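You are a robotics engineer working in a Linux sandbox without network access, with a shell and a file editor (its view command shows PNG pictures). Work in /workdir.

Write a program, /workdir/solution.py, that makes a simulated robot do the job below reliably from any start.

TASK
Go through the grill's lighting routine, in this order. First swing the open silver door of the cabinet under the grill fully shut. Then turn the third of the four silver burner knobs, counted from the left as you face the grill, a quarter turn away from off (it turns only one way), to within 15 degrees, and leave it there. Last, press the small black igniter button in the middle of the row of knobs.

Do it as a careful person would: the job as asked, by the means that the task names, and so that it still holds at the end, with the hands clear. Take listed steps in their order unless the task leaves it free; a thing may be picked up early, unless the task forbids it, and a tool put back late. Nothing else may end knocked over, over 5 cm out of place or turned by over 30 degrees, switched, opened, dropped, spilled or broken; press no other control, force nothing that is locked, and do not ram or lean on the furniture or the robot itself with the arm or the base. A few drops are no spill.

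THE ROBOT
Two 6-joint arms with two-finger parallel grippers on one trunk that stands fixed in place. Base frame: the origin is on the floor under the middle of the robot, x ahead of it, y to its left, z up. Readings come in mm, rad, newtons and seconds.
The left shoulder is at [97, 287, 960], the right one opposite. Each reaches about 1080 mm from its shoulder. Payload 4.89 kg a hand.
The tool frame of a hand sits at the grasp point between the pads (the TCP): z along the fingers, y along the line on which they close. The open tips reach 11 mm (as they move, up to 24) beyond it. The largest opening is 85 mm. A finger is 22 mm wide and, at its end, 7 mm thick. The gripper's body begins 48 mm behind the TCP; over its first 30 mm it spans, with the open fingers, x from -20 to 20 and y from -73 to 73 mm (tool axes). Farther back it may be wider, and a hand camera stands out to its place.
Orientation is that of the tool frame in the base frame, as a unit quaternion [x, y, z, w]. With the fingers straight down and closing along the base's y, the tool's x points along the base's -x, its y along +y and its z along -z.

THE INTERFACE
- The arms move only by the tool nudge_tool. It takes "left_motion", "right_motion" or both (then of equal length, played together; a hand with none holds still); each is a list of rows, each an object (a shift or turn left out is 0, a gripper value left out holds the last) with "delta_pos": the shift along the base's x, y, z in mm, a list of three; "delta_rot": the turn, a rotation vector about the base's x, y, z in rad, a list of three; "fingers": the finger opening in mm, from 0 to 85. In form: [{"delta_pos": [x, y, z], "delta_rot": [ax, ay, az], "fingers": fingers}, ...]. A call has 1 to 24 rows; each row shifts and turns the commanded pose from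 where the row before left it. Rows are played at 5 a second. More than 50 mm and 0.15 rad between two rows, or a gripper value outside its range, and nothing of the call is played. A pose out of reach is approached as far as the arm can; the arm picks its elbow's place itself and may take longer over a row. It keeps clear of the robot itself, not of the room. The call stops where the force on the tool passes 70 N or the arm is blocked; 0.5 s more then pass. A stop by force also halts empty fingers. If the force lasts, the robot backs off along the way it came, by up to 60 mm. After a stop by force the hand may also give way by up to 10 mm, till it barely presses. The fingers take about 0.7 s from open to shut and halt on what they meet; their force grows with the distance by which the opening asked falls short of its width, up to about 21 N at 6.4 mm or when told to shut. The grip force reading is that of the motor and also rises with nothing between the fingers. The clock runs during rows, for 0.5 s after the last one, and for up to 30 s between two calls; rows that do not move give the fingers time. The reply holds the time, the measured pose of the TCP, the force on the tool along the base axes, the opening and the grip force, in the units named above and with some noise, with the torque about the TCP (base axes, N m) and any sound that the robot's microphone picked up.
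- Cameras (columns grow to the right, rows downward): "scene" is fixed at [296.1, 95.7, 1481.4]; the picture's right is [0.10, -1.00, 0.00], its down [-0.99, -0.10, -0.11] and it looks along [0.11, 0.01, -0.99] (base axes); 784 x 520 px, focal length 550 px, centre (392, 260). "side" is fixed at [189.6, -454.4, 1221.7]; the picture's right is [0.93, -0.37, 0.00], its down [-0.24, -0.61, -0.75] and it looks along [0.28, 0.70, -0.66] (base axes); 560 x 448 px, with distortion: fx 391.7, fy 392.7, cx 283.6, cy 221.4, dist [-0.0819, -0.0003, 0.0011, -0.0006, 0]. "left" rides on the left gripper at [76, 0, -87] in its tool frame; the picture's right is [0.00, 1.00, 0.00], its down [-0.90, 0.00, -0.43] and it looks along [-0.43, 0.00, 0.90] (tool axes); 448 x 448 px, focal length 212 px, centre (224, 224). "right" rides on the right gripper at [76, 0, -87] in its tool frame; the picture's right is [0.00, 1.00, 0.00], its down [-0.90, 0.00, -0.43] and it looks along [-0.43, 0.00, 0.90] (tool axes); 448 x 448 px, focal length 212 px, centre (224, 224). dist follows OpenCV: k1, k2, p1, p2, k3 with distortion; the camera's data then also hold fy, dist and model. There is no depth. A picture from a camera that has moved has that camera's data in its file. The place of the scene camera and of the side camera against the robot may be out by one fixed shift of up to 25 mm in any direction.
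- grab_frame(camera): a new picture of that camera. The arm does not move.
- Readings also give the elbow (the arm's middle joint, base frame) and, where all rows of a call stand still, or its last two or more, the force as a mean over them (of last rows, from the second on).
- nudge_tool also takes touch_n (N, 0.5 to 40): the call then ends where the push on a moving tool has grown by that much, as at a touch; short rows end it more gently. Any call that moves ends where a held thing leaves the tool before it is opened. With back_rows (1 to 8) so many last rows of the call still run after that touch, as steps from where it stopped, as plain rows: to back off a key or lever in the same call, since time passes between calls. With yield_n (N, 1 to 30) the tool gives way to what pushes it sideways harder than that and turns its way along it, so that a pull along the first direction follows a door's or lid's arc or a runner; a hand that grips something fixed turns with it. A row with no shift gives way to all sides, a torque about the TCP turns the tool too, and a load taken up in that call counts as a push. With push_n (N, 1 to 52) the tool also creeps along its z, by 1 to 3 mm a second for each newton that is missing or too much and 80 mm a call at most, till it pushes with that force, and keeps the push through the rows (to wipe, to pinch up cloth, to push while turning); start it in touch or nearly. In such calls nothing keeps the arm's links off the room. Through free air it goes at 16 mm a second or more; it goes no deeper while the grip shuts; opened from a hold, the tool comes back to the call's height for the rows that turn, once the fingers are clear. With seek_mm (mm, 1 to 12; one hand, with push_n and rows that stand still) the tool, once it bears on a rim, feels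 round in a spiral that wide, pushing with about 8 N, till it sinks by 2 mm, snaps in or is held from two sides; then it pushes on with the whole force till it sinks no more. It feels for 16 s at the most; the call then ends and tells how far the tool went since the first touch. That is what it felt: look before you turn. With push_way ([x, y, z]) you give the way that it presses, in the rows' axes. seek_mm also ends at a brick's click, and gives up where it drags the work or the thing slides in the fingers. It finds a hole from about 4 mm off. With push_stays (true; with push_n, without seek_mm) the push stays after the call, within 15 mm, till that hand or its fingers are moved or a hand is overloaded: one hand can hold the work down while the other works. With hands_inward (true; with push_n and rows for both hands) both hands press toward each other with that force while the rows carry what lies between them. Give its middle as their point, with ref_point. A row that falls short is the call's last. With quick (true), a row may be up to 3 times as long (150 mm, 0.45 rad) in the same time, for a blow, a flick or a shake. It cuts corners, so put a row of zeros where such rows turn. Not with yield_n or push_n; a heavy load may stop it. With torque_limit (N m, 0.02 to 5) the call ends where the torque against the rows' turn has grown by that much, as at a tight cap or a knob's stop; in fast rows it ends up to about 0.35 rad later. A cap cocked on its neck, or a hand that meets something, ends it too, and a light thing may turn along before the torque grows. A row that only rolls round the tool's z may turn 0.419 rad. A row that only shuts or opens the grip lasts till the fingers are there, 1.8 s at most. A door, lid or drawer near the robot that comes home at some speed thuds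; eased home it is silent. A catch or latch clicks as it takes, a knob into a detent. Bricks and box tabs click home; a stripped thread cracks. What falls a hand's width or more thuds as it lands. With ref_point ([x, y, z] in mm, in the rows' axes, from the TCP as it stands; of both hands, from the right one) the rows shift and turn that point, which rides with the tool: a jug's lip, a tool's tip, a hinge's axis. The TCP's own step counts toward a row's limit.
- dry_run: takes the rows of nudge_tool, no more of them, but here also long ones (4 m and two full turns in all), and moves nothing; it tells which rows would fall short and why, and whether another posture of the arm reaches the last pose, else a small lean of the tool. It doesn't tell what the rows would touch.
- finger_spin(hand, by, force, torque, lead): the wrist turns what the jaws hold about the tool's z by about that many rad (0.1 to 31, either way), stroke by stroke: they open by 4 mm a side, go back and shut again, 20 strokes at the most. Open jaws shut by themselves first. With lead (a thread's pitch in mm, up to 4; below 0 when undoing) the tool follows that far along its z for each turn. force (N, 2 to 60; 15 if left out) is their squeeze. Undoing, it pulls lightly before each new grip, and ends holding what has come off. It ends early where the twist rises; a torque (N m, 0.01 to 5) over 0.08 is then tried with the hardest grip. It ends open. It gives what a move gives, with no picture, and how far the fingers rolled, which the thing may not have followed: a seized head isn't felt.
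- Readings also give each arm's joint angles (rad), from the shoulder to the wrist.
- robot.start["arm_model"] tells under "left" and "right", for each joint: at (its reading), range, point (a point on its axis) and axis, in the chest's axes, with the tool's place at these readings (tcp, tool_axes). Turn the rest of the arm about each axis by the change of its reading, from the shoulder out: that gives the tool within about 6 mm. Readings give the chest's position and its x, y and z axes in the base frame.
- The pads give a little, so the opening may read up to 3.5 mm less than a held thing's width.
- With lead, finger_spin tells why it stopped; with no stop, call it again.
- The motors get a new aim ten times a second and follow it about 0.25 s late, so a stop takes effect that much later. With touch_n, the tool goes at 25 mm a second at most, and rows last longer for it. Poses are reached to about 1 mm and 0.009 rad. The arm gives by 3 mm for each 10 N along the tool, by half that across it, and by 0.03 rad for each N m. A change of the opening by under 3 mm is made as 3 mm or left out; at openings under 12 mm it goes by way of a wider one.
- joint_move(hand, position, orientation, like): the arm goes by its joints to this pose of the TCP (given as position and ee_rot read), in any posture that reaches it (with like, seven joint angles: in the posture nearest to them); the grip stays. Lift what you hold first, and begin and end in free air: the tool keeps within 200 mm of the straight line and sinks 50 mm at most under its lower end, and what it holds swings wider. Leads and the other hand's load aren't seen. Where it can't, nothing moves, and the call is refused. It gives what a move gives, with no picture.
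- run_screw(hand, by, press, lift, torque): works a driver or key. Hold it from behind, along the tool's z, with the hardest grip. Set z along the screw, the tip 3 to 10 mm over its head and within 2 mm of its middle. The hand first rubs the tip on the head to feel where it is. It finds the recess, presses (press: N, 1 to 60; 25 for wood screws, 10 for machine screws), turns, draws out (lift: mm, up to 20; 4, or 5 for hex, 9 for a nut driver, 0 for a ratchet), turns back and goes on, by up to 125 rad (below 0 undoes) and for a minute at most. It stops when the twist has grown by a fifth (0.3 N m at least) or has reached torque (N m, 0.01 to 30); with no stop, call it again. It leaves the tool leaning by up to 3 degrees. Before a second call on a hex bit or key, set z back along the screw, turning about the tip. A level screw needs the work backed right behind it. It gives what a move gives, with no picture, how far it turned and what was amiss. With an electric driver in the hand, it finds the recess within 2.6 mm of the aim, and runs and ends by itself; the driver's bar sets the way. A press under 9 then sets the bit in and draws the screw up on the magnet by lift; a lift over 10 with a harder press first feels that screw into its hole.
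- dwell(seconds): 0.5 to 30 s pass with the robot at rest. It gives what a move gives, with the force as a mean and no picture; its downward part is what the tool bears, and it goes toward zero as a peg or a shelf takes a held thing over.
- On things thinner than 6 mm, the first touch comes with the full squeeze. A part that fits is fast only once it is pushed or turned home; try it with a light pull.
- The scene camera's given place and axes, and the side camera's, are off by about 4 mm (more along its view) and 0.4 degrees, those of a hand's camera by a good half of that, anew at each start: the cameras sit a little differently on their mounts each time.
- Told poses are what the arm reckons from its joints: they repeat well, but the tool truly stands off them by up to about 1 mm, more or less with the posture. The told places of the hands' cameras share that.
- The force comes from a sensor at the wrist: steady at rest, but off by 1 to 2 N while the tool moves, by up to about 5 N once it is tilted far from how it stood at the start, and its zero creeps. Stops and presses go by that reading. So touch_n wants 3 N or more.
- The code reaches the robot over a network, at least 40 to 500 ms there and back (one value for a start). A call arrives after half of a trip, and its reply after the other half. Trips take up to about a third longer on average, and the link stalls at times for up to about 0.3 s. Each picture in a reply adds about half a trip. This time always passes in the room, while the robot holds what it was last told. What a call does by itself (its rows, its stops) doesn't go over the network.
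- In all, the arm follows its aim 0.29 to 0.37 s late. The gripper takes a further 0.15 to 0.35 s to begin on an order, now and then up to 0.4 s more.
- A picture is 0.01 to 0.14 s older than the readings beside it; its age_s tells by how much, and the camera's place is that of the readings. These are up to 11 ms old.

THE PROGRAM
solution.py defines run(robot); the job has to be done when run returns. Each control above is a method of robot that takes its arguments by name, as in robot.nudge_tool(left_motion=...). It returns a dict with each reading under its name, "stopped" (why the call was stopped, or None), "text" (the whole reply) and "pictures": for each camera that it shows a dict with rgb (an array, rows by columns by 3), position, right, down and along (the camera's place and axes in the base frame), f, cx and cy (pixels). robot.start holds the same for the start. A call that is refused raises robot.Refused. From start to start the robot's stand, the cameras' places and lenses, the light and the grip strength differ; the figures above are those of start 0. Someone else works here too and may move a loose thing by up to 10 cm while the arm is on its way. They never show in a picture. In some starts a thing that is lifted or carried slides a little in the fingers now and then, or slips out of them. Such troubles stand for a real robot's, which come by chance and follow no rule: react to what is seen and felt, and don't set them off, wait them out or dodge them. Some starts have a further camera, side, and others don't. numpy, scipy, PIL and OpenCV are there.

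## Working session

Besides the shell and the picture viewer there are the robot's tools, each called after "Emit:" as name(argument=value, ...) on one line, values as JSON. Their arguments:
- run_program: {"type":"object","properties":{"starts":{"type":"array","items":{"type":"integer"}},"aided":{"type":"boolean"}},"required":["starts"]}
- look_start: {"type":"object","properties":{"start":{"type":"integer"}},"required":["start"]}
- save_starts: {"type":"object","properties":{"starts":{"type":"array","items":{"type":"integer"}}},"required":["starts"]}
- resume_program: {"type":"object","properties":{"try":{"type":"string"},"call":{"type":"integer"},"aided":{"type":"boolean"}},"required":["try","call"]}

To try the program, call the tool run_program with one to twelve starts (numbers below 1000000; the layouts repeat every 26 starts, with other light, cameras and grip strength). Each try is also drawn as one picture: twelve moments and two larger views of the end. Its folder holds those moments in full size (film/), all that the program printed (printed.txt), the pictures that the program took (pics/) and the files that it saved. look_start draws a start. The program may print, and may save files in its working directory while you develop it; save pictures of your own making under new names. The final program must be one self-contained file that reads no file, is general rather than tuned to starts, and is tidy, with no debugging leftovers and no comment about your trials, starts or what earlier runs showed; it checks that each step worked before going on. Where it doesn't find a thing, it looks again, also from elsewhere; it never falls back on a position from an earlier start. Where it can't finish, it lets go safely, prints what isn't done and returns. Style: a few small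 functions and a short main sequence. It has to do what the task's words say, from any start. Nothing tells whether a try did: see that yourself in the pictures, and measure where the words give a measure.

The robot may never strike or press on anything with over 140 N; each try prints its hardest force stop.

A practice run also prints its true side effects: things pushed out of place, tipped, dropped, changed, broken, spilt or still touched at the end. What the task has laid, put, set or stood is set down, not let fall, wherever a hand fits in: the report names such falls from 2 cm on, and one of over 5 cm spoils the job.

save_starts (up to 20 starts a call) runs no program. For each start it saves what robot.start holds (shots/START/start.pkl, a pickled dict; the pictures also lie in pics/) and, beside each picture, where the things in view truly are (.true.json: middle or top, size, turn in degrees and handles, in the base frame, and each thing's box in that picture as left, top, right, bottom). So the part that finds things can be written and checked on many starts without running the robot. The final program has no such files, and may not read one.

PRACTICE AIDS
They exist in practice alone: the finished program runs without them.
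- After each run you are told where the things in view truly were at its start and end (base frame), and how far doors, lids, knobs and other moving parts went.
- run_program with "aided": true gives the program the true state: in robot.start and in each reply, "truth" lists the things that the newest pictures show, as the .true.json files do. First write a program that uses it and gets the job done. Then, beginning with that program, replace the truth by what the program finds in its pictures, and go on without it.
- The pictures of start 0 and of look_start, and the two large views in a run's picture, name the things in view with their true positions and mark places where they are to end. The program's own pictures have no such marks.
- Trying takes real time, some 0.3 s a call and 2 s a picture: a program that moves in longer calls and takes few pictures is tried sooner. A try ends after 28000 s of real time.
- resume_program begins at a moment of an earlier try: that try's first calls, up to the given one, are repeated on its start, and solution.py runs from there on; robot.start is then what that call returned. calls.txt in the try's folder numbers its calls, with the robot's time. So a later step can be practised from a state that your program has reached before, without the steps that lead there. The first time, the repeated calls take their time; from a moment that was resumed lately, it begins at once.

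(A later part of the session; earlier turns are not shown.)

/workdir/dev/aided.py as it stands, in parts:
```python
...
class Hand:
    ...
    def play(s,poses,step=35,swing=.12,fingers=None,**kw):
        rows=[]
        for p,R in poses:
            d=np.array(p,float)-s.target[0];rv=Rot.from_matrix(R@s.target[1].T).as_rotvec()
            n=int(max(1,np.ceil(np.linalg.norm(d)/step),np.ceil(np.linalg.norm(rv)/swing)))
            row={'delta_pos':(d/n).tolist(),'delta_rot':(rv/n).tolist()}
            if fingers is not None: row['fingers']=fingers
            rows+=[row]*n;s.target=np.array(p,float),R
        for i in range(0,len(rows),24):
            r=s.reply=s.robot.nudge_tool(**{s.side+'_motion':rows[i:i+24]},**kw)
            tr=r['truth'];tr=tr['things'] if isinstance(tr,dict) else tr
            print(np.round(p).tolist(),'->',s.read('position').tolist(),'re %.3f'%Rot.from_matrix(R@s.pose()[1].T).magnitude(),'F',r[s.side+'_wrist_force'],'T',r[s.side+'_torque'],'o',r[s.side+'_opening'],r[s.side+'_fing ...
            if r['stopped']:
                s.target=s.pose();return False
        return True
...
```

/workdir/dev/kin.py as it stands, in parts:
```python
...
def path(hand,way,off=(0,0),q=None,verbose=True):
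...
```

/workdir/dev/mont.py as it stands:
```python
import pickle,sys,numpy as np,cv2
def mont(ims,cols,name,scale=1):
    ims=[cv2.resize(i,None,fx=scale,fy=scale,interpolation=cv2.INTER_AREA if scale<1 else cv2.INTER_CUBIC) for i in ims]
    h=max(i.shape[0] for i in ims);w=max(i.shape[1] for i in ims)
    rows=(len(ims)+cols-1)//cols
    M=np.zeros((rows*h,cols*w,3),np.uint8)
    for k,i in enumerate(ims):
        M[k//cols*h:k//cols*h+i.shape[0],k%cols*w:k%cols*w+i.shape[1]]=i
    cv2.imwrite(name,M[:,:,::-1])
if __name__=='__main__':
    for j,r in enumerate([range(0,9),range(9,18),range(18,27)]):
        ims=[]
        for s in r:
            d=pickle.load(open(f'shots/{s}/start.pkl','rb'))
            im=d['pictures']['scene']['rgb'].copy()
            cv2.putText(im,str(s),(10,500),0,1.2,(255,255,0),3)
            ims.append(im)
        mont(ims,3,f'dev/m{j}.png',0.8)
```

View /workdir/dev/a.png

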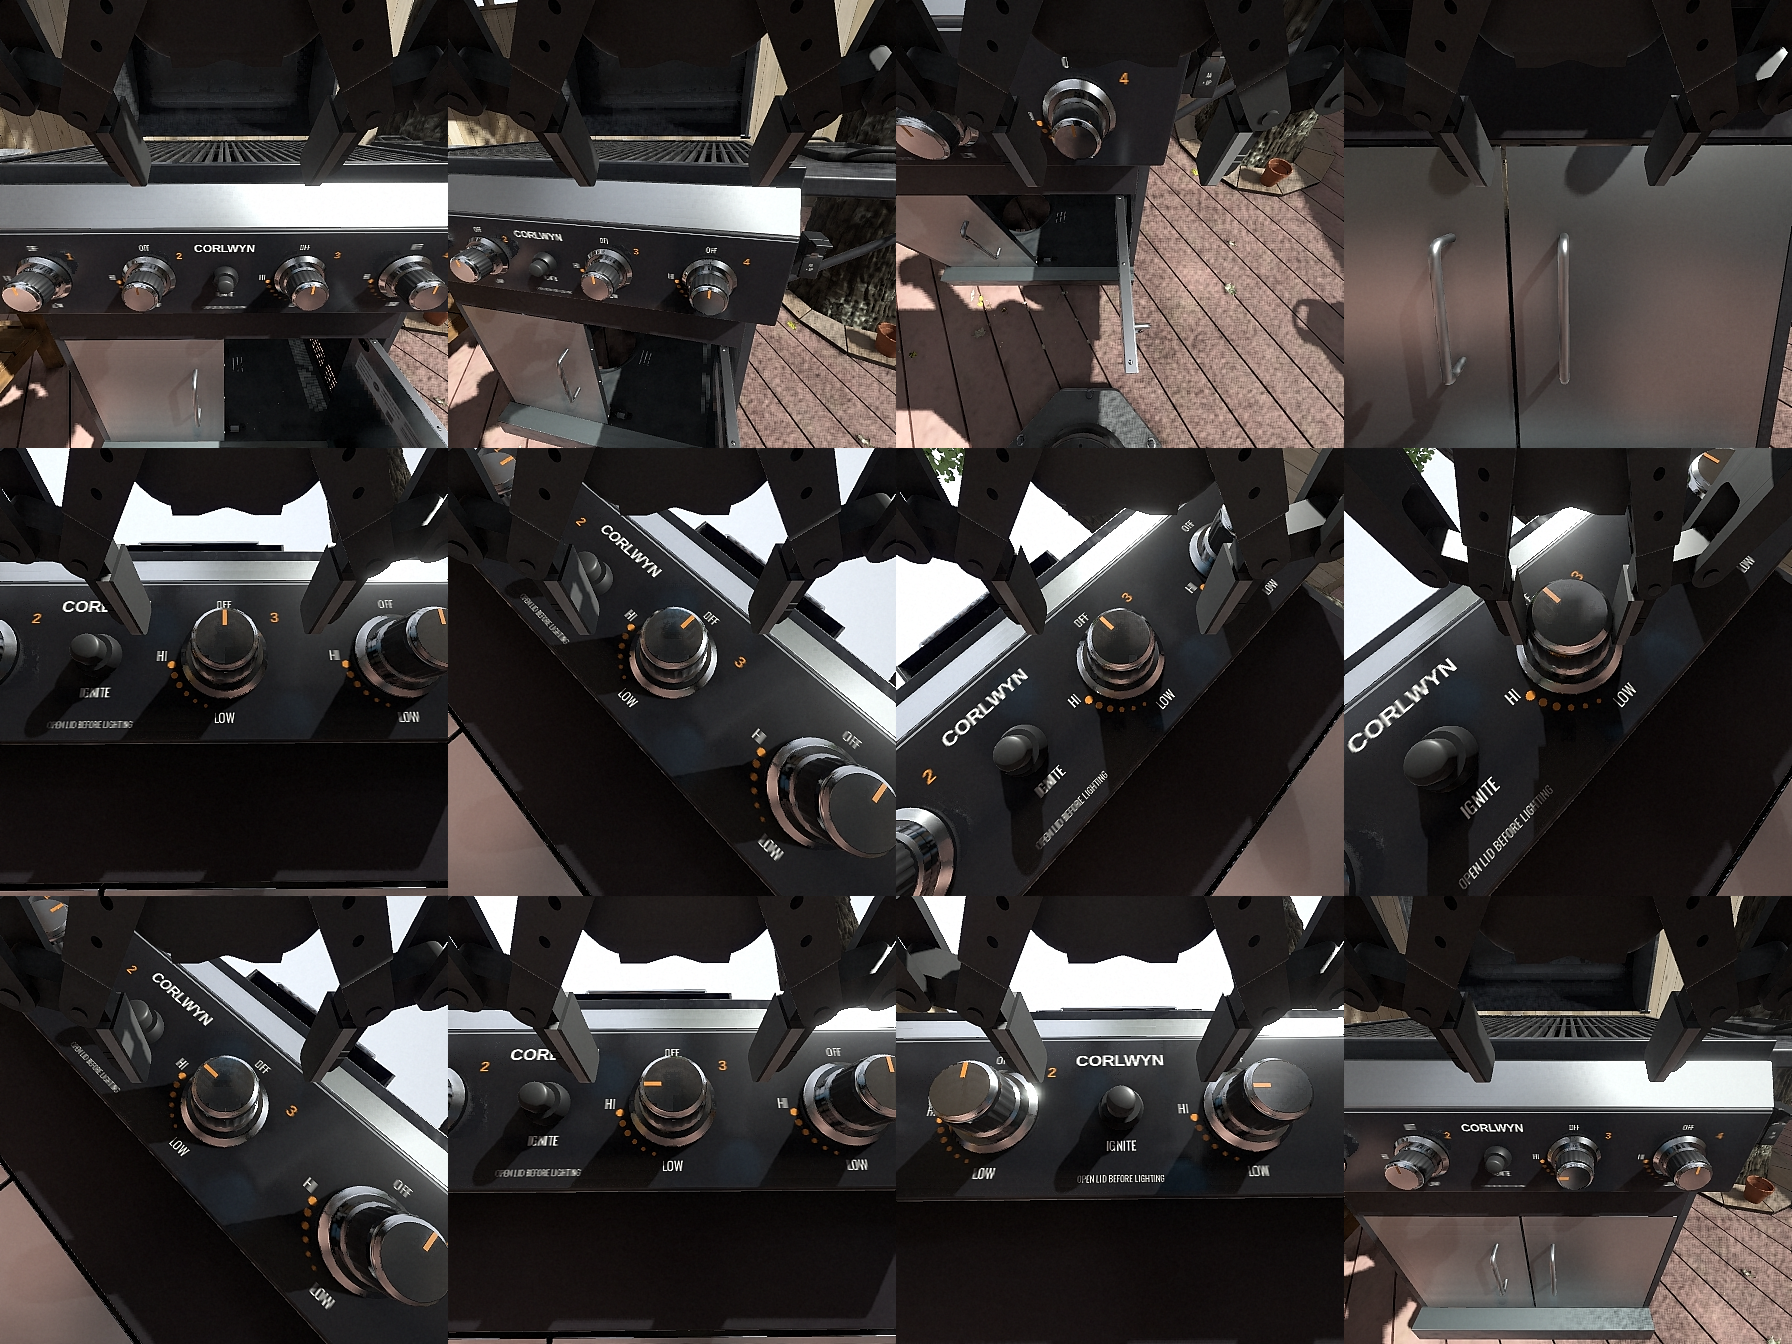

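```bash
cd /workdir/dev; sed -i "s/'igniter button')\])$/'igniter button')],file=open('log.txt','a'))/" aided.py; grep -c log.txt aided.py; cp aided.py ../solution.py
```

```text
1
```

Emit:
run_program(starts=[0,1,2,4,5,6,7,9,10,14], aided=true)

```text
start 0: the program ran to its end; ended at 90 s after 53 calls; force stops 0; side effects: none; picture: runs/008_start0/film.png
truly, at the start (base frame, mm): right cabinet door middle [472.0, -56.0, 338.0], turned to 93.2 degrees (shut 0.0, open 115.0); third burner knob middle [527.0, 142.0, 748.0], turned to 0.0 degrees (shut 0.0, open 180.0); igniter button middle [534.0, 250.0, 748.0], slid to -0.0 (shut 0.0, open 5.0); battery cover middle [567.0, -134.0, 813.0], turned to -0.0 degrees (shut 0.0, open 100.0); second burner knob middle [527.0, 358.0, 748.0], turned to 0.0 degrees (shut 0.0, open 180.0); first burner knob middle [527.0, 508.0, 748.0], turned to 0.0 degrees (shut 0.0, open 180.0); fourth burner knob middle [527.0, -8.0, 748.0], turned to 0.0 degrees (shut 0.0, open 180.0); flame tent middle [850.0, -8.0, 816.0], turned -90.0 degrees; right cooking grate middle [850.0, 79.0, 889.0], turned -90.0 degrees; flame tent middle [850.0, 142.0, 816.0], turned -90.0 degrees; left cooking grate middle [850.0, 421.0, 889.0], turned -90.0 degrees; cast iron griddle middle [870.0, -280.0, 902.0], turned 0.0 degrees; flame tent middle [850.0, 358.0, 816.0], turned -90.0 degrees
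truly, at the end (base frame, mm): right cabinet door middle [609.0, 86.0, 338.0], turned to -0.0 degrees (shut 0.0, open 115.0); third burner knob middle [527.0, 142.0, 748.0], turned to 89.9 degrees (shut 0.0, open 180.0); igniter button middle [534.0, 250.0, 748.0], slid to -0.0 (shut 0.0, open 5.0); fourth burner knob middle [527.0, -8.0, 748.0], turned to 0.0 degrees (shut 0.0, open 180.0); first burner knob middle [527.0, 508.0, 748.0], turned to 0.0 degrees (shut 0.0, open 180.0); second burner knob middle [527.0, 358.0, 748.0], turned to 0.0 degrees (shut 0.0, open 180.0); battery cover middle [567.0, -134.0, 813.0], turned to -0.0 degrees (shut 0.0, open 100.0); right cooking grate middle [850.0, 79.0, 889.0], turned -90.0 degrees; wire brush middle [668.0, 870.0, 880.0], turned -88.0 degrees; flame tent middle [850.0, 142.0, 816.0], turned -90.0 degrees
truly, parts that move: right cabinet door turns from 0 (shut) to 115 (open) degrees: 93.2 at the start, -0 to 93.2 on the way, -0 at the end; third burner knob turns from 0 (shut) to 180 (open) degrees: 0 at the start, 0 to 89.9 on the way, 89.9 at the end; igniter button slides from 0 (shut) to 5 (open) mm: -0 at the start, -0 to 5 on the way, -0 at the end; battery cover turns from 0 (shut) to 100 (open) degrees: -0 at the start, -0 to -0 on the way, -0 at the end; second burner knob turns from 0 (shut) to 180 (open) degrees: 0 at the start, 0 to 0 on the way, 0 at the end; first burner knob turns from 0 (shut) to 180 (open) degrees: 0 at the start, 0 to 0 on the way, 0 at the end; fourth burner knob turns from 0 (shut) to 180 (open) degrees: 0 at the start, 0 to 0 on the way, 0 at the end; left cabinet door turns from 0 (shut) to 115 (open) degrees: 0 at the start, 0 to 0 on the way, 0 at the end

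start 1: the program ran to its end; ended at 93 s after 53 calls; force stops 0; side effects: none; picture: runs/008_start1/film.png
truly, at the start (base frame, mm): right cabinet door middle [572.0, -156.0, 338.0], turned to 93.2 degrees (shut 0.0, open 115.0); third burner knob middle [627.0, 42.0, 748.0], turned to 0.0 degrees (shut 0.0, open 180.0); igniter button middle [634.0, 150.0, 748.0], slid to -0.0 (shut 0.0, open 5.0); second burner knob middle [627.0, 258.0, 748.0], turned to 0.0 degrees (shut 0.0, open 180.0); first burner knob middle [627.0, 408.0, 748.0], turned to 0.0 degrees (shut 0.0, open 180.0); battery cover middle [667.0, -234.0, 813.0], turned to -0.0 degrees (shut 0.0, open 100.0); fourth burner knob middle [627.0, -108.0, 748.0], turned to 0.0 degrees (shut 0.0, open 180.0); left cooking grate middle [950.0, 321.0, 889.0], turned -90.0 degrees; right cooking grate middle [950.0, -21.0, 889.0], turned -90.0 degrees; flame tent middle [950.0, -108.0, 816.0], turned -90.0 degrees
truly, at the end (base frame, mm): right cabinet door middle [709.0, -14.0, 338.0], turned to -0.0 degrees (shut 0.0, open 115.0); third burner knob middle [627.0, 42.0, 748.0], turned to 89.7 degrees (shut 0.0, open 180.0); igniter button middle [634.0, 150.0, 748.0], slid to -0.0 (shut 0.0, open 5.0); fourth burner knob middle [627.0, -108.0, 748.0], turned to 0.0 degrees (shut 0.0, open 180.0); second burner knob middle [627.0, 258.0, 748.0], turned to 0.0 degrees (shut 0.0, open 180.0); battery cover middle [667.0, -234.0, 813.0], turned to -0.0 degrees (shut 0.0, open 100.0); first burner knob middle [627.0, 408.0, 748.0], turned to 0.0 degrees (shut 0.0, open 180.0); steel grill tongs middle [606.0, 835.0, 875.0], turned -90.0 degrees; right cooking grate middle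 [950.0, -21.0, 889.0], turned -90.0 degrees; wire brush middle [768.0, 770.0, 880.0], turned -88.0 degrees; flame tent middle [950.0, 42.0, 816.0], turned -90.0 degrees
truly, parts that move: right cabinet door turns from 0 (shut) to 115 (open) degrees: 93.2 at the start, -0 to 93.2 on the way, -0 at the end; third burner knob turns from 0 (shut) to 180 (open) degrees: 0 at the start, 0 to 89.7 on the way, 89.7 at the end; igniter button slides from 0 (shut) to 5 (open) mm: -0 at the start, -0 to 5 on the way, -0 at the end; second burner knob turns from 0 (shut) to 180 (open) degrees: 0 at the start, 0 to 0 on the way, 0 at the end; first burner knob turns from 0 (shut) to 180 (open) degrees: 0 at the start, 0 to 0 on the way, 0 at the end; battery cover turns from 0 (shut) to 100 (open) degrees: -0 at the start, -0 to -0 on the way, -0 at the end; fourth burner knob turns from 0 (shut) to 180 (open) degrees: 0 at the start, 0 to 0 on the way, 0 at the end; left cabinet door turns from 0 (shut) to 115 (open) degrees: 0 at the start, 0 to 0 on the way, 0 at the end

start 2: the program ran to its end; ended at 88 s after 53 calls; force stops 0; side effects: none; picture: runs/008_start2/film.png
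truly, at the start (base frame, mm): right cabinet door middle [572.0, -106.0, 338.0], turned to 93.2 degrees (shut 0.0, open 115.0); third burner knob middle [627.0, 92.0, 748.0], turned to 0.0 degrees (shut 0.0, open 180.0); igniter button middle [634.0, 200.0, 748.0], slid to -0.0 (shut 0.0, open 5.0); first burner knob middle [627.0, 458.0, 748.0], turned to 0.0 degrees (shut 0.0, open 180.0); battery cover middle [667.0, -184.0, 813.0], turned to -0.0 degrees (shut 0.0, open 100.0); second burner knob middle [627.0, 308.0, 748.0], turned to 0.0 degrees (shut 0.0, open 180.0); fourth burner knob middle [627.0, -58.0, 748.0], turned to 0.0 degrees (shut 0.0, open 180.0); cast iron griddle middle [970.0, -330.0, 902.0], turned 0.0 degrees; left cooking grate middle [950.0, 371.0, 889.0], turned -90.0 degrees; flame tent middle [950.0, 308.0, 816.0], turned -90.0 degrees; flame tent middle [950.0, -58.0, 816.0], turned -90.0 degrees; right cooking grate middle [950.0, 29.0, 889.0], turned -90.0 degrees; wire brush middle [768.0, 820.0, 880.0], turned -88.0 degrees
truly, at the end (base frame, mm): right cabinet door middle [709.0, 36.0, 338.0], turned to -0.0 degrees (shut 0.0, open 115.0); third burner knob middle [627.0, 92.0, 748.0], turned to 89.7 degrees (shut 0.0, open 180.0); igniter button middle [634.0, 200.0, 748.0], slid to -0.0 (shut 0.0, open 5.0); fourth burner knob middle [627.0, -58.0, 748.0], turned to 0.0 degrees (shut 0.0, open 180.0); second burner knob middle [627.0, 308.0, 748.0], turned to 0.0 degrees (shut 0.0, open 180.0); first burner knob middle [627.0, 458.0, 748.0], turned to 0.0 degrees (shut 0.0, open 180.0); battery cover middle [667.0, -184.0, 813.0], turned to -0.0 degrees (shut 0.0, open 100.0); right cooking grate middle [950.0, 29.0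, 889.0], turned -90.0 degrees; flame tent middle [950.0, 92.0, 816.0], turned -90.0 degrees; steel grill tongs middle [606.0, 885.0, 875.0], turned -90.0 degrees
truly, parts that move: right cabinet door turns from 0 (shut) to 115 (open) degrees: 93.2 at the start, -0 to 93.2 on the way, -0 at the end; third burner knob turns from 0 (shut) to 180 (open) degrees: 0 at the start, 0 to 89.7 on the way, 89.7 at the end; igniter button slides from 0 (shut) to 5 (open) mm: -0 at the start, -0 to 5 on the way, -0 at the end; first burner knob turns from 0 (shut) to 180 (open) degrees: 0 at the start, 0 to 0 on the way, 0 at the end; battery cover turns from 0 (shut) to 100 (open) degrees: -0 at the start, -0 to -0 on the way, -0 at the end; second burner knob turns from 0 (shut) to 180 (open) degrees: 0 at the start, 0 to 0 on the way, 0 at the end; fourth burner knob turns from 0 (shut) to 180 (open) degrees: 0 at the start, 0 to 0 on the way, 0 at the end; left cabinet door turns from 0 (shut) to 115 (open) degrees: 0 at the start, 0 to 0 on the way, 0 at the end

start 4: the program ran to its end; ended at 104 s after 53 calls; force stops 0; side effects: none; picture: runs/008_start4/film.png
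truly, at the start (base frame, mm): right cabinet door middle [472.0, -56.0, 338.0], turned to 93.2 degrees (shut 0.0, open 115.0); third burner knob middle [527.0, 142.0, 748.0], turned to 0.0 degrees (shut 0.0, open 180.0); igniter button middle [534.0, 250.0, 748.0], slid to -0.0 (shut 0.0, open 5.0); battery cover middle [567.0, -134.0, 813.0], turned to -0.0 degrees (shut 0.0, open 100.0); second burner knob middle [527.0, 358.0, 748.0], turned to 0.0 degrees (shut 0.0, open 180.0); first burner knob middle [527.0, 508.0, 748.0], turned to 0.0 degrees (shut 0.0, open 180.0); fourth burner knob middle [527.0, -8.0, 748.0], turned to 0.0 degrees (shut 0.0, open 180.0); flame tent middle [850.0, -8.0, 816.0], turned -90.0 degrees; right cooking grate middle [850.0, 79.0, 889.0], turned -90.0 degrees; flame tent middle [850.0, 142.0, 816.0], turned -90.0 degrees; cast iron griddle middle [870.0, -280.0, 902.0], turned 0.0 degrees; left cooking grate middle [850.0, 421.0, 889.0], turned -90.0 degrees; flame tent middle [850.0, 358.0, 816.0], turned -90.0 degrees
truly, at the end (base frame, mm): right cabinet door middle [609.0, 86.0, 338.0], turned to -0.0 degrees (shut 0.0, open 115.0); third burner knob middle [527.0, 142.0, 748.0], turned to 89.7 degrees (shut 0.0, open 180.0); igniter button middle [534.0, 250.0, 748.0], slid to -0.0 (shut 0.0, open 5.0); fourth burner knob middle [527.0, -8.0, 748.0], turned to 0.0 degrees (shut 0.0, open 180.0); first burner knob middle [527.0, 508.0, 748.0], turned to 0.0 degrees (shut 0.0, open 180.0); second burner knob middle [527.0, 358.0, 748.0], turned to 0.0 degrees (shut 0.0, open 180.0); battery cover middle [567.0, -134.0, 813.0], turned to -0.0 degrees (shut 0.0, open 100.0); right cooking grate middle [850.0, 79.0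, 889.0], turned -90.0 degrees; wire brush middle [668.0, 870.0, 880.0], turned -88.0 degrees; flame tent middle [850.0, 142.0, 816.0], turned -90.0 degrees
truly, parts that move: right cabinet door turns from 0 (shut) to 115 (open) degrees: 93.2 at the start, -0 to 93.2 on the way, -0 at the end; third burner knob turns from 0 (shut) to 180 (open) degrees: 0 at the start, 0 to 89.7 on the way, 89.7 at the end; igniter button slides from 0 (shut) to 5 (open) mm: -0 at the start, -0 to 5 on the way, -0 at the end; battery cover turns from 0 (shut) to 100 (open) degrees: -0 at the start, -0 to -0 on the way, -0 at the end; second burner knob turns from 0 (shut) to 180 (open) degrees: 0 at the start, 0 to 0 on the way, 0 at the end; first burner knob turns from 0 (shut) to 180 (open) degrees: 0 at the start, 0 to 0 on the way, 0 at the end; fourth burner knob turns from 0 (shut) to 180 (open) degrees: 0 at the start, 0 to 0 on the way, 0 at the end; left cabinet door turns from 0 (shut) to 115 (open) degrees: 0 at the start, 0 to 0 on the way, 0 at the end

start 5: the program ran to its end; ended at 92 s after 53 calls; force stops 0; side effects: none; picture: runs/008_start5/film.png
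truly, at the start (base frame, mm): right cabinet door middle [572.0, -156.0, 338.0], turned to 93.2 degrees (shut 0.0, open 115.0); third burner knob middle [627.0, 42.0, 748.0], turned to 0.0 degrees (shut 0.0, open 180.0); igniter button middle [634.0, 150.0, 748.0], slid to -0.0 (shut 0.0, open 5.0); battery cover middle [667.0, -234.0, 813.0], turned to -0.0 degrees (shut 0.0, open 100.0); first burner knob middle [627.0, 408.0, 748.0], turned to 0.0 degrees (shut 0.0, open 180.0); second burner knob middle [627.0, 258.0, 748.0], turned to 0.0 degrees (shut 0.0, open 180.0); fourth burner knob middle [627.0, -108.0, 748.0], turned to 0.0 degrees (shut 0.0, open 180.0); left cooking grate middle [950.0, 321.0, 889.0], turned -90.0 degrees; flame tent middle [950.0, -108.0, 816.0], turned -90.0 degrees; right cooking grate middle [950.0, -21.0, 889.0], turned -90.0 degrees; cast iron griddle middle [970.0, -380.0, 902.0], turned 0.0 degrees; wire brush middle [768.0, 770.0, 880.0], turned -88.0 degrees; flame tent middle [950.0, 42.0, 816.0], turned -90.0 degrees
truly, at the end (base frame, mm): right cabinet door middle [709.0, -14.0, 338.0], turned to -0.0 degrees (shut 0.0, open 115.0); third burner knob middle [627.0, 42.0, 748.0], turned to 89.8 degrees (shut 0.0, open 180.0); igniter button middle [634.0, 150.0, 748.0], slid to -0.0 (shut 0.0, open 5.0); fourth burner knob middle [627.0, -108.0, 748.0], turned to 0.0 degrees (shut 0.0, open 180.0); second burner knob middle [627.0, 258.0, 748.0], turned to 0.0 degrees (shut 0.0, open 180.0); battery cover middle [667.0, -234.0, 813.0], turned to -0.0 degrees (shut 0.0, open 100.0); first burner knob middle [627.0, 408.0, 748.0], turned to 0.0 degrees (shut 0.0, open 180.0); steel grill tongs middle [606.0,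 835.0, 875.0], turned -90.0 degrees; right cooking grate middle [950.0, -21.0, 889.0], turned -90.0 degrees; flame tent middle [950.0, 42.0, 816.0], turned -90.0 degrees; wire brush middle [768.0, 770.0, 880.0], turned -88.0 degrees
truly, parts that move: right cabinet door turns from 0 (shut) to 115 (open) degrees: 93.2 at the start, -0 to 93.2 on the way, -0 at the end; third burner knob turns from 0 (shut) to 180 (open) degrees: 0 at the start, 0 to 89.8 on the way, 89.8 at the end; igniter button slides from 0 (shut) to 5 (open) mm: -0 at the start, -0 to 5 on the way, -0 at the end; battery cover turns from 0 (shut) to 100 (open) degrees: -0 at the start, -0 to -0 on the way, -0 at the end; first burner knob turns from 0 (shut) to 180 (open) degrees: 0 at the start, 0 to 0 on the way, 0 at the end; second burner knob turns from 0 (shut) to 180 (open) degrees: 0 at the start, 0 to 0 on the way, 0 at the end; fourth burner knob turns from 0 (shut) to 180 (open) degrees: 0 at the start, 0 to 0 on the way, 0 at the end; left cabinet door turns from 0 (shut) to 115 (open) degrees: 0 at the start, 0 to 0 on the way, 0 at the end

start 6: the program ran to its end; ended at 99 s after 53 calls; force stops 0; side effects: none; picture: runs/008_start6/film.png
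truly, at the start (base frame, mm): right cabinet door middle [572.0, -106.0, 338.0], turned to 93.2 degrees (shut 0.0, open 115.0); third burner knob middle [627.0, 92.0, 748.0], turned to 0.0 degrees (shut 0.0, open 180.0); igniter button middle [634.0, 200.0, 748.0], slid to -0.0 (shut 0.0, open 5.0); battery cover middle [667.0, -183.0, 813.0], turned to -0.0 degrees (shut 0.0, open 100.0); second burner knob middle [627.0, 308.0, 748.0], turned to 0.0 degrees (shut 0.0, open 180.0); fourth burner knob middle [627.0, -58.0, 748.0], turned to 0.0 degrees (shut 0.0, open 180.0); first burner knob middle [627.0, 458.0, 748.0], turned to 0.0 degrees (shut 0.0, open 180.0); right cooking grate middle [950.0, 29.0, 889.0], turned -90.0 degrees; flame tent middle [950.0, -58.0, 816.0], turned -90.0 degrees; left cooking grate middle [950.0, 371.0, 889.0], turned -90.0 degrees; flame tent middle [950.0, 308.0, 816.0], turned -90.0 degrees
truly, at the end (base frame, mm): right cabinet door middle [709.0, 36.0, 338.0], turned to -0.0 degrees (shut 0.0, open 115.0); third burner knob middle [627.0, 92.0, 748.0], turned to 89.7 degrees (shut 0.0, open 180.0); igniter button middle [634.0, 200.0, 748.0], slid to -0.0 (shut 0.0, open 5.0); fourth burner knob middle [627.0, -58.0, 748.0], turned to 0.0 degrees (shut 0.0, open 180.0); second burner knob middle [627.0, 308.0, 748.0], turned to 0.0 degrees (shut 0.0, open 180.0); first burner knob middle [627.0, 458.0, 748.0], turned to 0.0 degrees (shut 0.0, open 180.0); battery cover middle [667.0, -183.0, 813.0], turned to -0.0 degrees (shut 0.0, open 100.0); right cooking grate middle [950.0, 29.0, 889.0], turned -90.0 degrees; flame tent middle [950.0, 92.0, 816.0], turned -90.0 degrees
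truly, parts that move: right cabinet door turns from 0 (shut) to 115 (open) degrees: 93.2 at the start, -0 to 93.2 on the way, -0 at the end; third burner knob turns from 0 (shut) to 180 (open) degrees: 0 at the start, 0 to 89.7 on the way, 89.7 at the end; igniter button slides from 0 (shut) to 5 (open) mm: -0 at the start, -0 to 5 on the way, -0 at the end; battery cover turns from 0 (shut) to 100 (open) degrees: -0 at the start, -0 to -0 on the way, -0 at the end; second burner knob turns from 0 (shut) to 180 (open) degrees: 0 at the start, 0 to 0 on the way, 0 at the end; fourth burner knob turns from 0 (shut) to 180 (open) degrees: 0 at the start, 0 to 0 on the way, 0 at the end; first burner knob turns from 0 (shut) to 180 (open) degrees: 0 at the start, 0 to 0 on the way, 0 at the end; left cabinet door turns from 0 (shut) to 115 (open) degrees: 0 at the start, 0 to 0 on the way, 0 at the end

start 7: the program ran to its end; ended at 83 s after 53 calls; force stops 0; side effects: none; picture: runs/008_start7/film.png
truly, at the start (base frame, mm): right cabinet door middle [472.0, -106.0, 338.0], turned to 93.2 degrees (shut 0.0, open 115.0); third burner knob middle [527.0, 92.0, 748.0], turned to 0.0 degrees (shut 0.0, open 180.0); igniter button middle [534.0, 200.0, 748.0], slid to -0.0 (shut 0.0, open 5.0); battery cover middle [567.0, -184.0, 813.0], turned to -0.0 degrees (shut 0.0, open 100.0); second burner knob middle [527.0, 308.0, 748.0], turned to 0.0 degrees (shut 0.0, open 180.0); first burner knob middle [527.0, 458.0, 748.0], turned to 0.0 degrees (shut 0.0, open 180.0); fourth burner knob middle [527.0, -58.0, 748.0], turned to 0.0 degrees (shut 0.0, open 180.0); left cooking grate middle [850.0, 371.0, 889.0], turned -90.0 degrees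; flame tent middle [850.0, -58.0, 816.0], turned -90.0 degrees; flame tent middle [850.0, 308.0, 816.0], turned -90.0 degrees; cast iron griddle middle [870.0, -330.0, 902.0], turned 0.0 degrees; right cooking grate middle [850.0, 29.0, 889.0], turned -90.0 degrees; flame tent middle [850.0, 458.0, 816.0], turned -90.0 degrees; flame tent middle [850.0, 92.0, 816.0], turned -90.0 degrees
truly, at the end (base frame, mm): right cabinet door middle [609.0, 36.0, 338.0], turned to -0.0 degrees (shut 0.0, open 115.0); third burner knob middle [527.0, 92.0, 748.0], turned to 89.8 degrees (shut 0.0, open 180.0); igniter button middle [534.0, 200.0, 748.0], slid to -0.0 (shut 0.0, open 5.0); fourth burner knob middle [527.0, -58.0, 748.0], turned to 0.0 degrees (shut 0.0, open 180.0); first burner knob middle [527.0, 458.0, 748.0], turned to 0.0 degrees (shut 0.0, open 180.0); second burner knob middle [527.0, 308.0, 748.0], turned to 0.0 degrees (shut 0.0, open 180.0); battery cover middle [567.0, -184.0, 813.0], turned to -0.0 degrees (shut 0.0, open 100.0); wire brush middle [668.0, 820.0, 880.0], turned -88.0 degrees; steel grill tongs middle [506.0, 885.0, 875.0], turned -90.0 degrees; right cooking grate middle [850.0, 29.0, 889.0], turned -90.0 degrees; flame tent middle [850.0, 92.0, 816.0], turned -90.0 degrees
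truly, parts that move: right cabinet door turns from 0 (shut) to 115 (open) degrees: 93.2 at the start, -0 to 93.2 on the way, -0 at the end; third burner knob turns from 0 (shut) to 180 (open) degrees: 0 at the start, 0 to 89.8 on the way, 89.8 at the end; igniter button slides from 0 (shut) to 5 (open) mm: -0 at the start, -0 to 5 on the way, -0 at the end; battery cover turns from 0 (shut) to 100 (open) degrees: -0 at the start, -0 to -0 on the way, -0 at the end; second burner knob turns from 0 (shut) to 180 (open) degrees: 0 at the start, 0 to 0 on the way, 0 at the end; first burner knob turns from 0 (shut) to 180 (open) degrees: 0 at the start, 0 to 0 on the way, 0 at the end; fourth burner knob turns from 0 (shut) to 180 (open) degrees: 0 at the start, 0 to 0 on the way, 0 at the end; left cabinet door turns from 0 (shut) to 115 (open) degrees: 0 at the start, 0 to 0 on the way, 0 at the end

start 9: the program ran to its end; ended at 102 s after 53 calls; force stops 0; side effects: none; picture: runs/008_start9/film.png
truly, at the start (base frame, mm): right cabinet door middle [572.0, -156.0, 338.0], turned to 93.2 degrees (shut 0.0, open 115.0); third burner knob middle [627.0, 42.0, 748.0], turned to 0.0 degrees (shut 0.0, open 180.0); igniter button middle [634.0, 150.0, 748.0], slid to -0.0 (shut 0.0, open 5.0); battery cover middle [667.0, -234.0, 813.0], turned to -0.0 degrees (shut 0.0, open 100.0); second burner knob middle [627.0, 258.0, 748.0], turned to 0.0 degrees (shut 0.0, open 180.0); fourth burner knob middle [627.0, -108.0, 748.0], turned to 0.0 degrees (shut 0.0, open 180.0); first burner knob middle [627.0, 408.0, 748.0], turned to 0.0 degrees (shut 0.0, open 180.0); flame tent middle [950.0, -108.0, 816.0], turned -90.0 degrees;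 cast iron griddle middle [970.0, -380.0, 902.0], turned 0.0 degrees; right cooking grate middle [950.0, -21.0, 889.0], turned -90.0 degrees; left cooking grate middle [950.0, 321.0, 889.0], turned -90.0 degrees; flame tent middle [950.0, 42.0, 816.0], turned -90.0 degrees
truly, at the end (base frame, mm): right cabinet door middle [709.0, -14.0, 338.0], turned to -0.0 degrees (shut 0.0, open 115.0); third burner knob middle [627.0, 42.0, 748.0], turned to 89.7 degrees (shut 0.0, open 180.0); igniter button middle [634.0, 150.0, 748.0], slid to -0.0 (shut 0.0, open 5.0); fourth burner knob middle [627.0, -108.0, 748.0], turned to 0.0 degrees (shut 0.0, open 180.0); second burner knob middle [627.0, 258.0, 748.0], turned to 0.0 degrees (shut 0.0, open 180.0); battery cover middle [667.0, -234.0, 813.0], turned to -0.0 degrees (shut 0.0, open 100.0); first burner knob middle [627.0, 408.0, 748.0], turned to 0.0 degrees (shut 0.0, open 180.0); steel grill tongs middle [606.0, 835.0, 875.0], turned -90.0 degrees; right cooking grate middle [950.0, -21.0, 889.0], turned -90.0 degrees; wire brush middle [768.0, 770.0, 880.0], turned -88.0 degrees; flame tent middle [950.0, 42.0, 816.0], turned -90.0 degrees
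truly, parts that move: right cabinet door turns from 0 (shut) to 115 (open) degrees: 93.2 at the start, -0 to 93.2 on the way, -0 at the end; third burner knob turns from 0 (shut) to 180 (open) degrees: 0 at the start, 0 to 89.7 on the way, 89.7 at the end; igniter button slides from 0 (shut) to 5 (open) mm: -0 at the start, -0 to 5 on the way, -0 at the end; battery cover turns from 0 (shut) to 100 (open) degrees: -0 at the start, -0 to -0 on the way, -0 at the end; second burner knob turns from 0 (shut) to 180 (open) degrees: 0 at the start, 0 to 0 on the way, 0 at the end; fourth burner knob turns from 0 (shut) to 180 (open) degrees: 0 at the start, 0 to 0 on the way, 0 at the end; first burner knob turns from 0 (shut) to 180 (open) degrees: 0 at the start, 0 to 0 on the way, 0 at the end; left cabinet door turns from 0 (shut) to 115 (open) degrees: 0 at the start, 0 to 0 on the way, 0 at the end

start 10: the program ran to its end; ended at 93 s after 53 calls; force stops 0; side effects: none; picture: runs/008_start10/film.png
truly, at the start (base frame, mm): right cabinet door middle [572.0, -106.0, 338.0], turned to 93.2 degrees (shut 0.0, open 115.0); third burner knob middle [627.0, 92.0, 748.0], turned to 0.0 degrees (shut 0.0, open 180.0); igniter button middle [634.0, 200.0, 748.0], slid to -0.0 (shut 0.0, open 5.0); battery cover middle [667.0, -184.0, 813.0], turned to -0.0 degrees (shut 0.0, open 100.0); fourth burner knob middle [627.0, -58.0, 748.0], turned to 0.0 degrees (shut 0.0, open 180.0); first burner knob middle [627.0, 458.0, 748.0], turned to 0.0 degrees (shut 0.0, open 180.0); second burner knob middle [627.0, 308.0, 748.0], turned to 0.0 degrees (shut 0.0, open 180.0); left cooking grate middle [950.0, 371.0, 889.0], turned -90.0 degrees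; flame tent middle [950.0, 458.0, 816.0], turned -90.0 degrees; flame tent middle [950.0, 308.0, 816.0], turned -90.0 degrees; flame tent middle [950.0, -58.0, 816.0], turned -90.0 degrees; right cooking grate middle [950.0, 29.0, 889.0], turned -90.0 degrees; flame tent middle [950.0, 92.0, 816.0], turned -90.0 degrees; cast iron griddle middle [970.0, -330.0, 902.0], turned 0.0 degrees
truly, at the end (base frame, mm): right cabinet door middle [709.0, 36.0, 338.0], turned to -0.0 degrees (shut 0.0, open 115.0); third burner knob middle [627.0, 92.0, 748.0], turned to 89.7 degrees (shut 0.0, open 180.0); igniter button middle [634.0, 200.0, 748.0], slid to -0.0 (shut 0.0, open 5.0); fourth burner knob middle [627.0, -58.0, 748.0], turned to 0.0 degrees (shut 0.0, open 180.0); second burner knob middle [627.0, 308.0, 748.0], turned to 0.0 degrees (shut 0.0, open 180.0); first burner knob middle [627.0, 458.0, 748.0], turned to 0.0 degrees (shut 0.0, open 180.0); battery cover middle [667.0, -184.0, 813.0], turned to -0.0 degrees (shut 0.0, open 100.0); right cooking grate middle [950.0, 29.0, 889.0], turned -90.0 degrees; flame tent middle [950.0, 92.0, 816.0], turned -90.0 degrees; steel grill tongs middle [606.0, 885.0, 875.0], turned -90.0 degrees
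truly, parts that move: right cabinet door turns from 0 (shut) to 115 (open) degrees: 93.2 at the start, -0 to 93.2 on the way, -0 at the end; third burner knob turns from 0 (shut) to 180 (open) degrees: 0 at the start, 0 to 89.7 on the way, 89.7 at the end; igniter button slides from 0 (shut) to 5 (open) mm: -0 at the start, -0 to 5 on the way, -0 at the end; battery cover turns from 0 (shut) to 100 (open) degrees: -0 at the start, -0 to -0 on the way, -0 at the end; fourth burner knob turns from 0 (shut) to 180 (open) degrees: 0 at the start, 0 to 0 on the way, 0 at the end; first burner knob turns from 0 (shut) to 180 (open) degrees: 0 at the start, 0 to 0 on the way, 0 at the end; second burner knob turns from 0 (shut) to 180 (open) degrees: 0 at the start, 0 to 0 on the way, 0 at the end; left cabinet door turns from 0 (shut) to 115 (open) degrees: 0 at the start, 0 to 0 on the way, 0 at the end

start 14: the program ran to its end; ended at 105 s after 53 calls; force stops 0; side effects: none; picture: runs/008_start14/film.png
truly, at the start (base frame, mm): right cabinet door middle [572.0, -106.0, 338.0], turned to 93.2 degrees (shut 0.0, open 115.0); third burner knob middle [627.0, 92.0, 748.0], turned to 0.0 degrees (shut 0.0, open 180.0); igniter button middle [634.0, 200.0, 748.0], slid to -0.0 (shut 0.0, open 5.0); battery cover middle [667.0, -184.0, 813.0], turned to -0.0 degrees (shut 0.0, open 100.0); second burner knob middle [627.0, 308.0, 748.0], turned to 0.0 degrees (shut 0.0, open 180.0); fourth burner knob middle [627.0, -58.0, 748.0], turned to 0.0 degrees (shut 0.0, open 180.0); first burner knob middle [627.0, 458.0, 748.0], turned to 0.0 degrees (shut 0.0, open 180.0); left cooking grate middle [950.0, 371.0, 889.0], turned -90.0 degrees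; flame tent middle [950.0, 308.0, 816.0], turned -90.0 degrees; flame tent middle [950.0, 458.0, 816.0], turned -90.0 degrees; right cooking grate middle [950.0, 29.0, 889.0], turned -90.0 degrees; flame tent middle [950.0, 92.0, 816.0], turned -90.0 degrees; flame tent middle [950.0, -58.0, 816.0], turned -90.0 degrees
truly, at the end (base frame, mm): right cabinet door middle [709.0, 36.0, 338.0], turned to -0.0 degrees (shut 0.0, open 115.0); third burner knob middle [627.0, 92.0, 748.0], turned to 89.9 degrees (shut 0.0, open 180.0); igniter button middle [634.0, 200.0, 748.0], slid to -0.0 (shut 0.0, open 5.0); fourth burner knob middle [627.0, -58.0, 748.0], turned to 0.0 degrees (shut 0.0, open 180.0); second burner knob middle [627.0, 308.0, 748.0], turned to 0.0 degrees (shut 0.0, open 180.0); first burner knob middle [627.0, 458.0, 748.0], turned to 0.0 degrees (shut 0.0, open 180.0); battery cover middle [667.0, -184.0, 813.0], turned to -0.0 degrees (shut 0.0, open 100.0); right cooking grate middle [950.0, 29.0, 889.0], turned -90.0 degrees; flame tent middle [950.0, 92.0, 816.0], turned -90.0 degrees; steel grill tongs middle [606.0, 885.0, 875.0], turned -90.0 degrees
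truly, parts that move: right cabinet door turns from 0 (shut) to 115 (open) degrees: 93.2 at the start, -0 to 93.2 on the way, -0 at the end; third burner knob turns from 0 (shut) to 180 (open) degrees: 0 at the start, 0 to 89.9 on the way, 89.9 at the end; igniter button slides from 0 (shut) to 5 (open) mm: -0 at the start, -0 to 5 on the way, -0 at the end; battery cover turns from 0 (shut) to 100 (open) degrees: -0 at the start, -0 to -0 on the way, -0 at the end; second burner knob turns from 0 (shut) to 180 (open) degrees: 0 at the start, 0 to 0 on the way, 0 at the end; fourth burner knob turns from 0 (shut) to 180 (open) degrees: 0 at the start, 0 to 0 on the way, 0 at the end; first burner knob turns from 0 (shut) to 180 (open) degrees: 0 at the start, 0 to 0 on the way, 0 at the end; left cabinet door turns from 0 (shut) to 115 (open) degrees: 0 at the start, 0 to 0 on the way, 0 at the end
```

```bash
cd /workdir; for s in 0 1 2 4 5 6 7 9 10 14; do echo "== $s"; grep -E "click|stopped in" runs/008_start$s/log.txt | sed -E "s/.*-> //; s/T \[[^]]*\]//; s/stopped in row ([0-9]+).*got/STOP\1/; s/t [0-9.]+ //; s/None//; s/\{'heard': //" | cut -c1-120; done | head -40; python3 - <<'E'
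import sys,pickle
sys.path.insert(0,'dev')
from mont import mont
ims=[]
for s in (1,2,4,5,6,7,9,10):
    S=pickle.load(open(f'runs/008_start{s}/shots.pkl','rb'))
    ims+=[S[0][1]['rgb'][::-1,::-1][180:340],S[9][1]['rgb'][::-1,::-1][120:280]]
mont(ims,4,'dev/a.png')
E
```

```text
== 0
[575.3, 178.3, 522.9] re 0.023 F [-2.6, 1.9, 3.9]  o 0.0 17.7 STOP24 'click'} [-0.0, 0.0, -0.0]
[505.9, 142.0, 748.3] re 0.010 F [-0.1, 7.2, 6.9]  o 49.2 20.7  'click'} [-0.0, 89.6, -0.0]
[502.2, 249.5, 748.1] re 0.011 F [-2.2, 2.4, 6.4]  o 0.0 11.2 STOP14 {} [-0.0, 89.9, -0.0]
[505.8, 249.5, 748.0] re 0.003 F [-21.1, -1.6, 5.9]  o 0.0 10.8  'click'} [-0.0, 89.9, 3.2]
== 1
[675.2, 78.5, 522.2] re 0.013 F [-0.2, -0.1, 0.5]  o 0.0 34.2 STOP24 'click'} [-0.0, 0.0, -0.0]
[606.3, 42.1, 748.2] re 0.003 F [6.1, 1.9, 0.7]  o 49.1 42.8  'click'} [-0.0, 89.7, -0.0]
[602.2, 149.9, 748.1] re 0.008 F [-0.4, 0.0, -0.2]  o 0.0 33.0 STOP14 {} [-0.0, 89.7, -0.0]
[606.1, 149.8, 748.2] re 0.003 F [-14.4, -2.7, 0.6]  o 0.0 33.0  'click'} [-0.0, 89.7, 3.7]
== 2
[674.9, 127.3, 522.0] re 0.013 F [-2.5, -1.7, -0.7]  o 0.0 24.4 STOP24 'click'} [-0.0, 0.0, -0.0]
[606.5, 91.6, 747.9] re 0.003 F [-3.5, -2.6, -1.3]  o 49.3 33.1  'click'} [-0.0, 89.7, -0.0]
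[602.1, 199.9, 748.0] re 0.003 F [-2.4, -3.6, -2.1]  o 0.0 26.6 STOP14 {} [-0.0, 89.7, -0.0]
[606.2, 200.0, 747.9] re 0.002 F [-16.2, -5.6, -2.1]  o 0.0 22.7  'click'} [-0.0, 89.7, 3.7]
== 4
[575.3, 178.9, 523.0] re 0.014 F [-0.1, 1.0, -0.9]  o 0.0 18.7 STOP24 'click'} [-0.0, 0.0, -0.0]
[506.8, 141.4, 747.3] re 0.002 F [4.4, 0.1, 1.9]  o 49.1 24.6  'click'} [-0.0, 89.5, -0.0]
[502.4, 249.6, 747.2] re 0.007 F [0.0, 0.8, -0.2]  o 0.0 15.3 STOP14 {} [-0.0, 89.7, -0.0]
[506.0, 249.8, 747.3] re 0.004 F [-15.2, -3.6, -0.4]  o 0.0 15.5  'click'} [-0.0, 89.7, 3.1]
== 5
[675.1, 77.6, 523.1] re 0.019 F [1.2, -0.7, 0.9]  o 0.0 16.2 STOP24 'click'} [-0.0, 0.0, -0.0]
[606.1, 41.9, 747.8] re 0.004 F [3.5, -1.9, 2.1]  o 49.3 26.6  'click'} [-0.0, 89.7, -0.0]
[602.0, 149.4, 747.2] re 0.008 F [0.6, -0.4, 0.5]  o 0.0 17.4 STOP13 {} [-0.0, 89.8, -0.0]
[605.6, 149.4, 747.2] re 0.005 F [-9.2, -3.6, 0.6]  o 0.0 17.0  'click'} [-0.0, 89.8, 3.3]
== 6
[675.1, 127.9, 523.3] re 0.014 F [1.6, -0.4, -1.5]  o 0.0 18.4 STOP24 'click'} [-0.0, 0.0, -0.0]
[606.8, 91.9, 747.8] re 0.005 F [5.7, 1.5, -0.9]  o 49.1 31.6  'click'} [-0.0, 89.7, -0.0]
[602.0, 199.5, 747.2] re 0.004 F [2.5, -0.8, -1.0]  o 0.0 26.1 STOP13 {} [-0.0, 89.7, -0.0]
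[606.1, 199.3, 747.4] re 0.010 F [-16.0, -5.6, -0.8]  o 0.0 22.2  'click'} [-0.0, 89.7, 3.5]
== 7
[575.5, 128.1, 523.7] re 0.020 F [-3.0, -1.1, 2.3]  o 0.0 13.8 STOP24 'click'} [-0.0, 0.0, -0.0]
[505.8, 92.1, 748.1] re 0.008 F [-2.3, -1.5, 8.6]  o 49.2 22.7  'click'} [-0.0, 89.6, -0.0]
[502.2, 199.8, 747.1] re 0.007 F [-3.5, -1.3, 3.1]  o 0.0 13.1 STOP13 {} [-0.0, 89.8, -0.0]
[506.0, 200.1, 747.3] re 0.006 F [-17.4, -3.8, 2.9]  o 0.0 12.9  'click'} [-0.0, 89.8, 3.4]
== 9
[675.2, 77.5, 522.1] re 0.017 F [0.8, 0.4, -0.3]  o 0.0 28.5 STOP24 'click'} [-0.0, 0.0, -0.0]
[606.7, 41.7, 748.0] re 0.006 F [0.5, -0.3, 0.5]  o 49.1 34.7  'click'} [-0.0, 89.6, -0.0]
[602.4, 149.3, 747.8] re 0.009 F [0.1, -0.4, -0.2]  o 0.0 24.8 STOP14 {} [-0.0, 89.7, -0.0]
[606.6, 149.4, 747.8] re 0.008 F [-20.3, -6.2, 0.1]  o 0.0 25.2  'click'} [-0.0, 89.7, 3.6]
```

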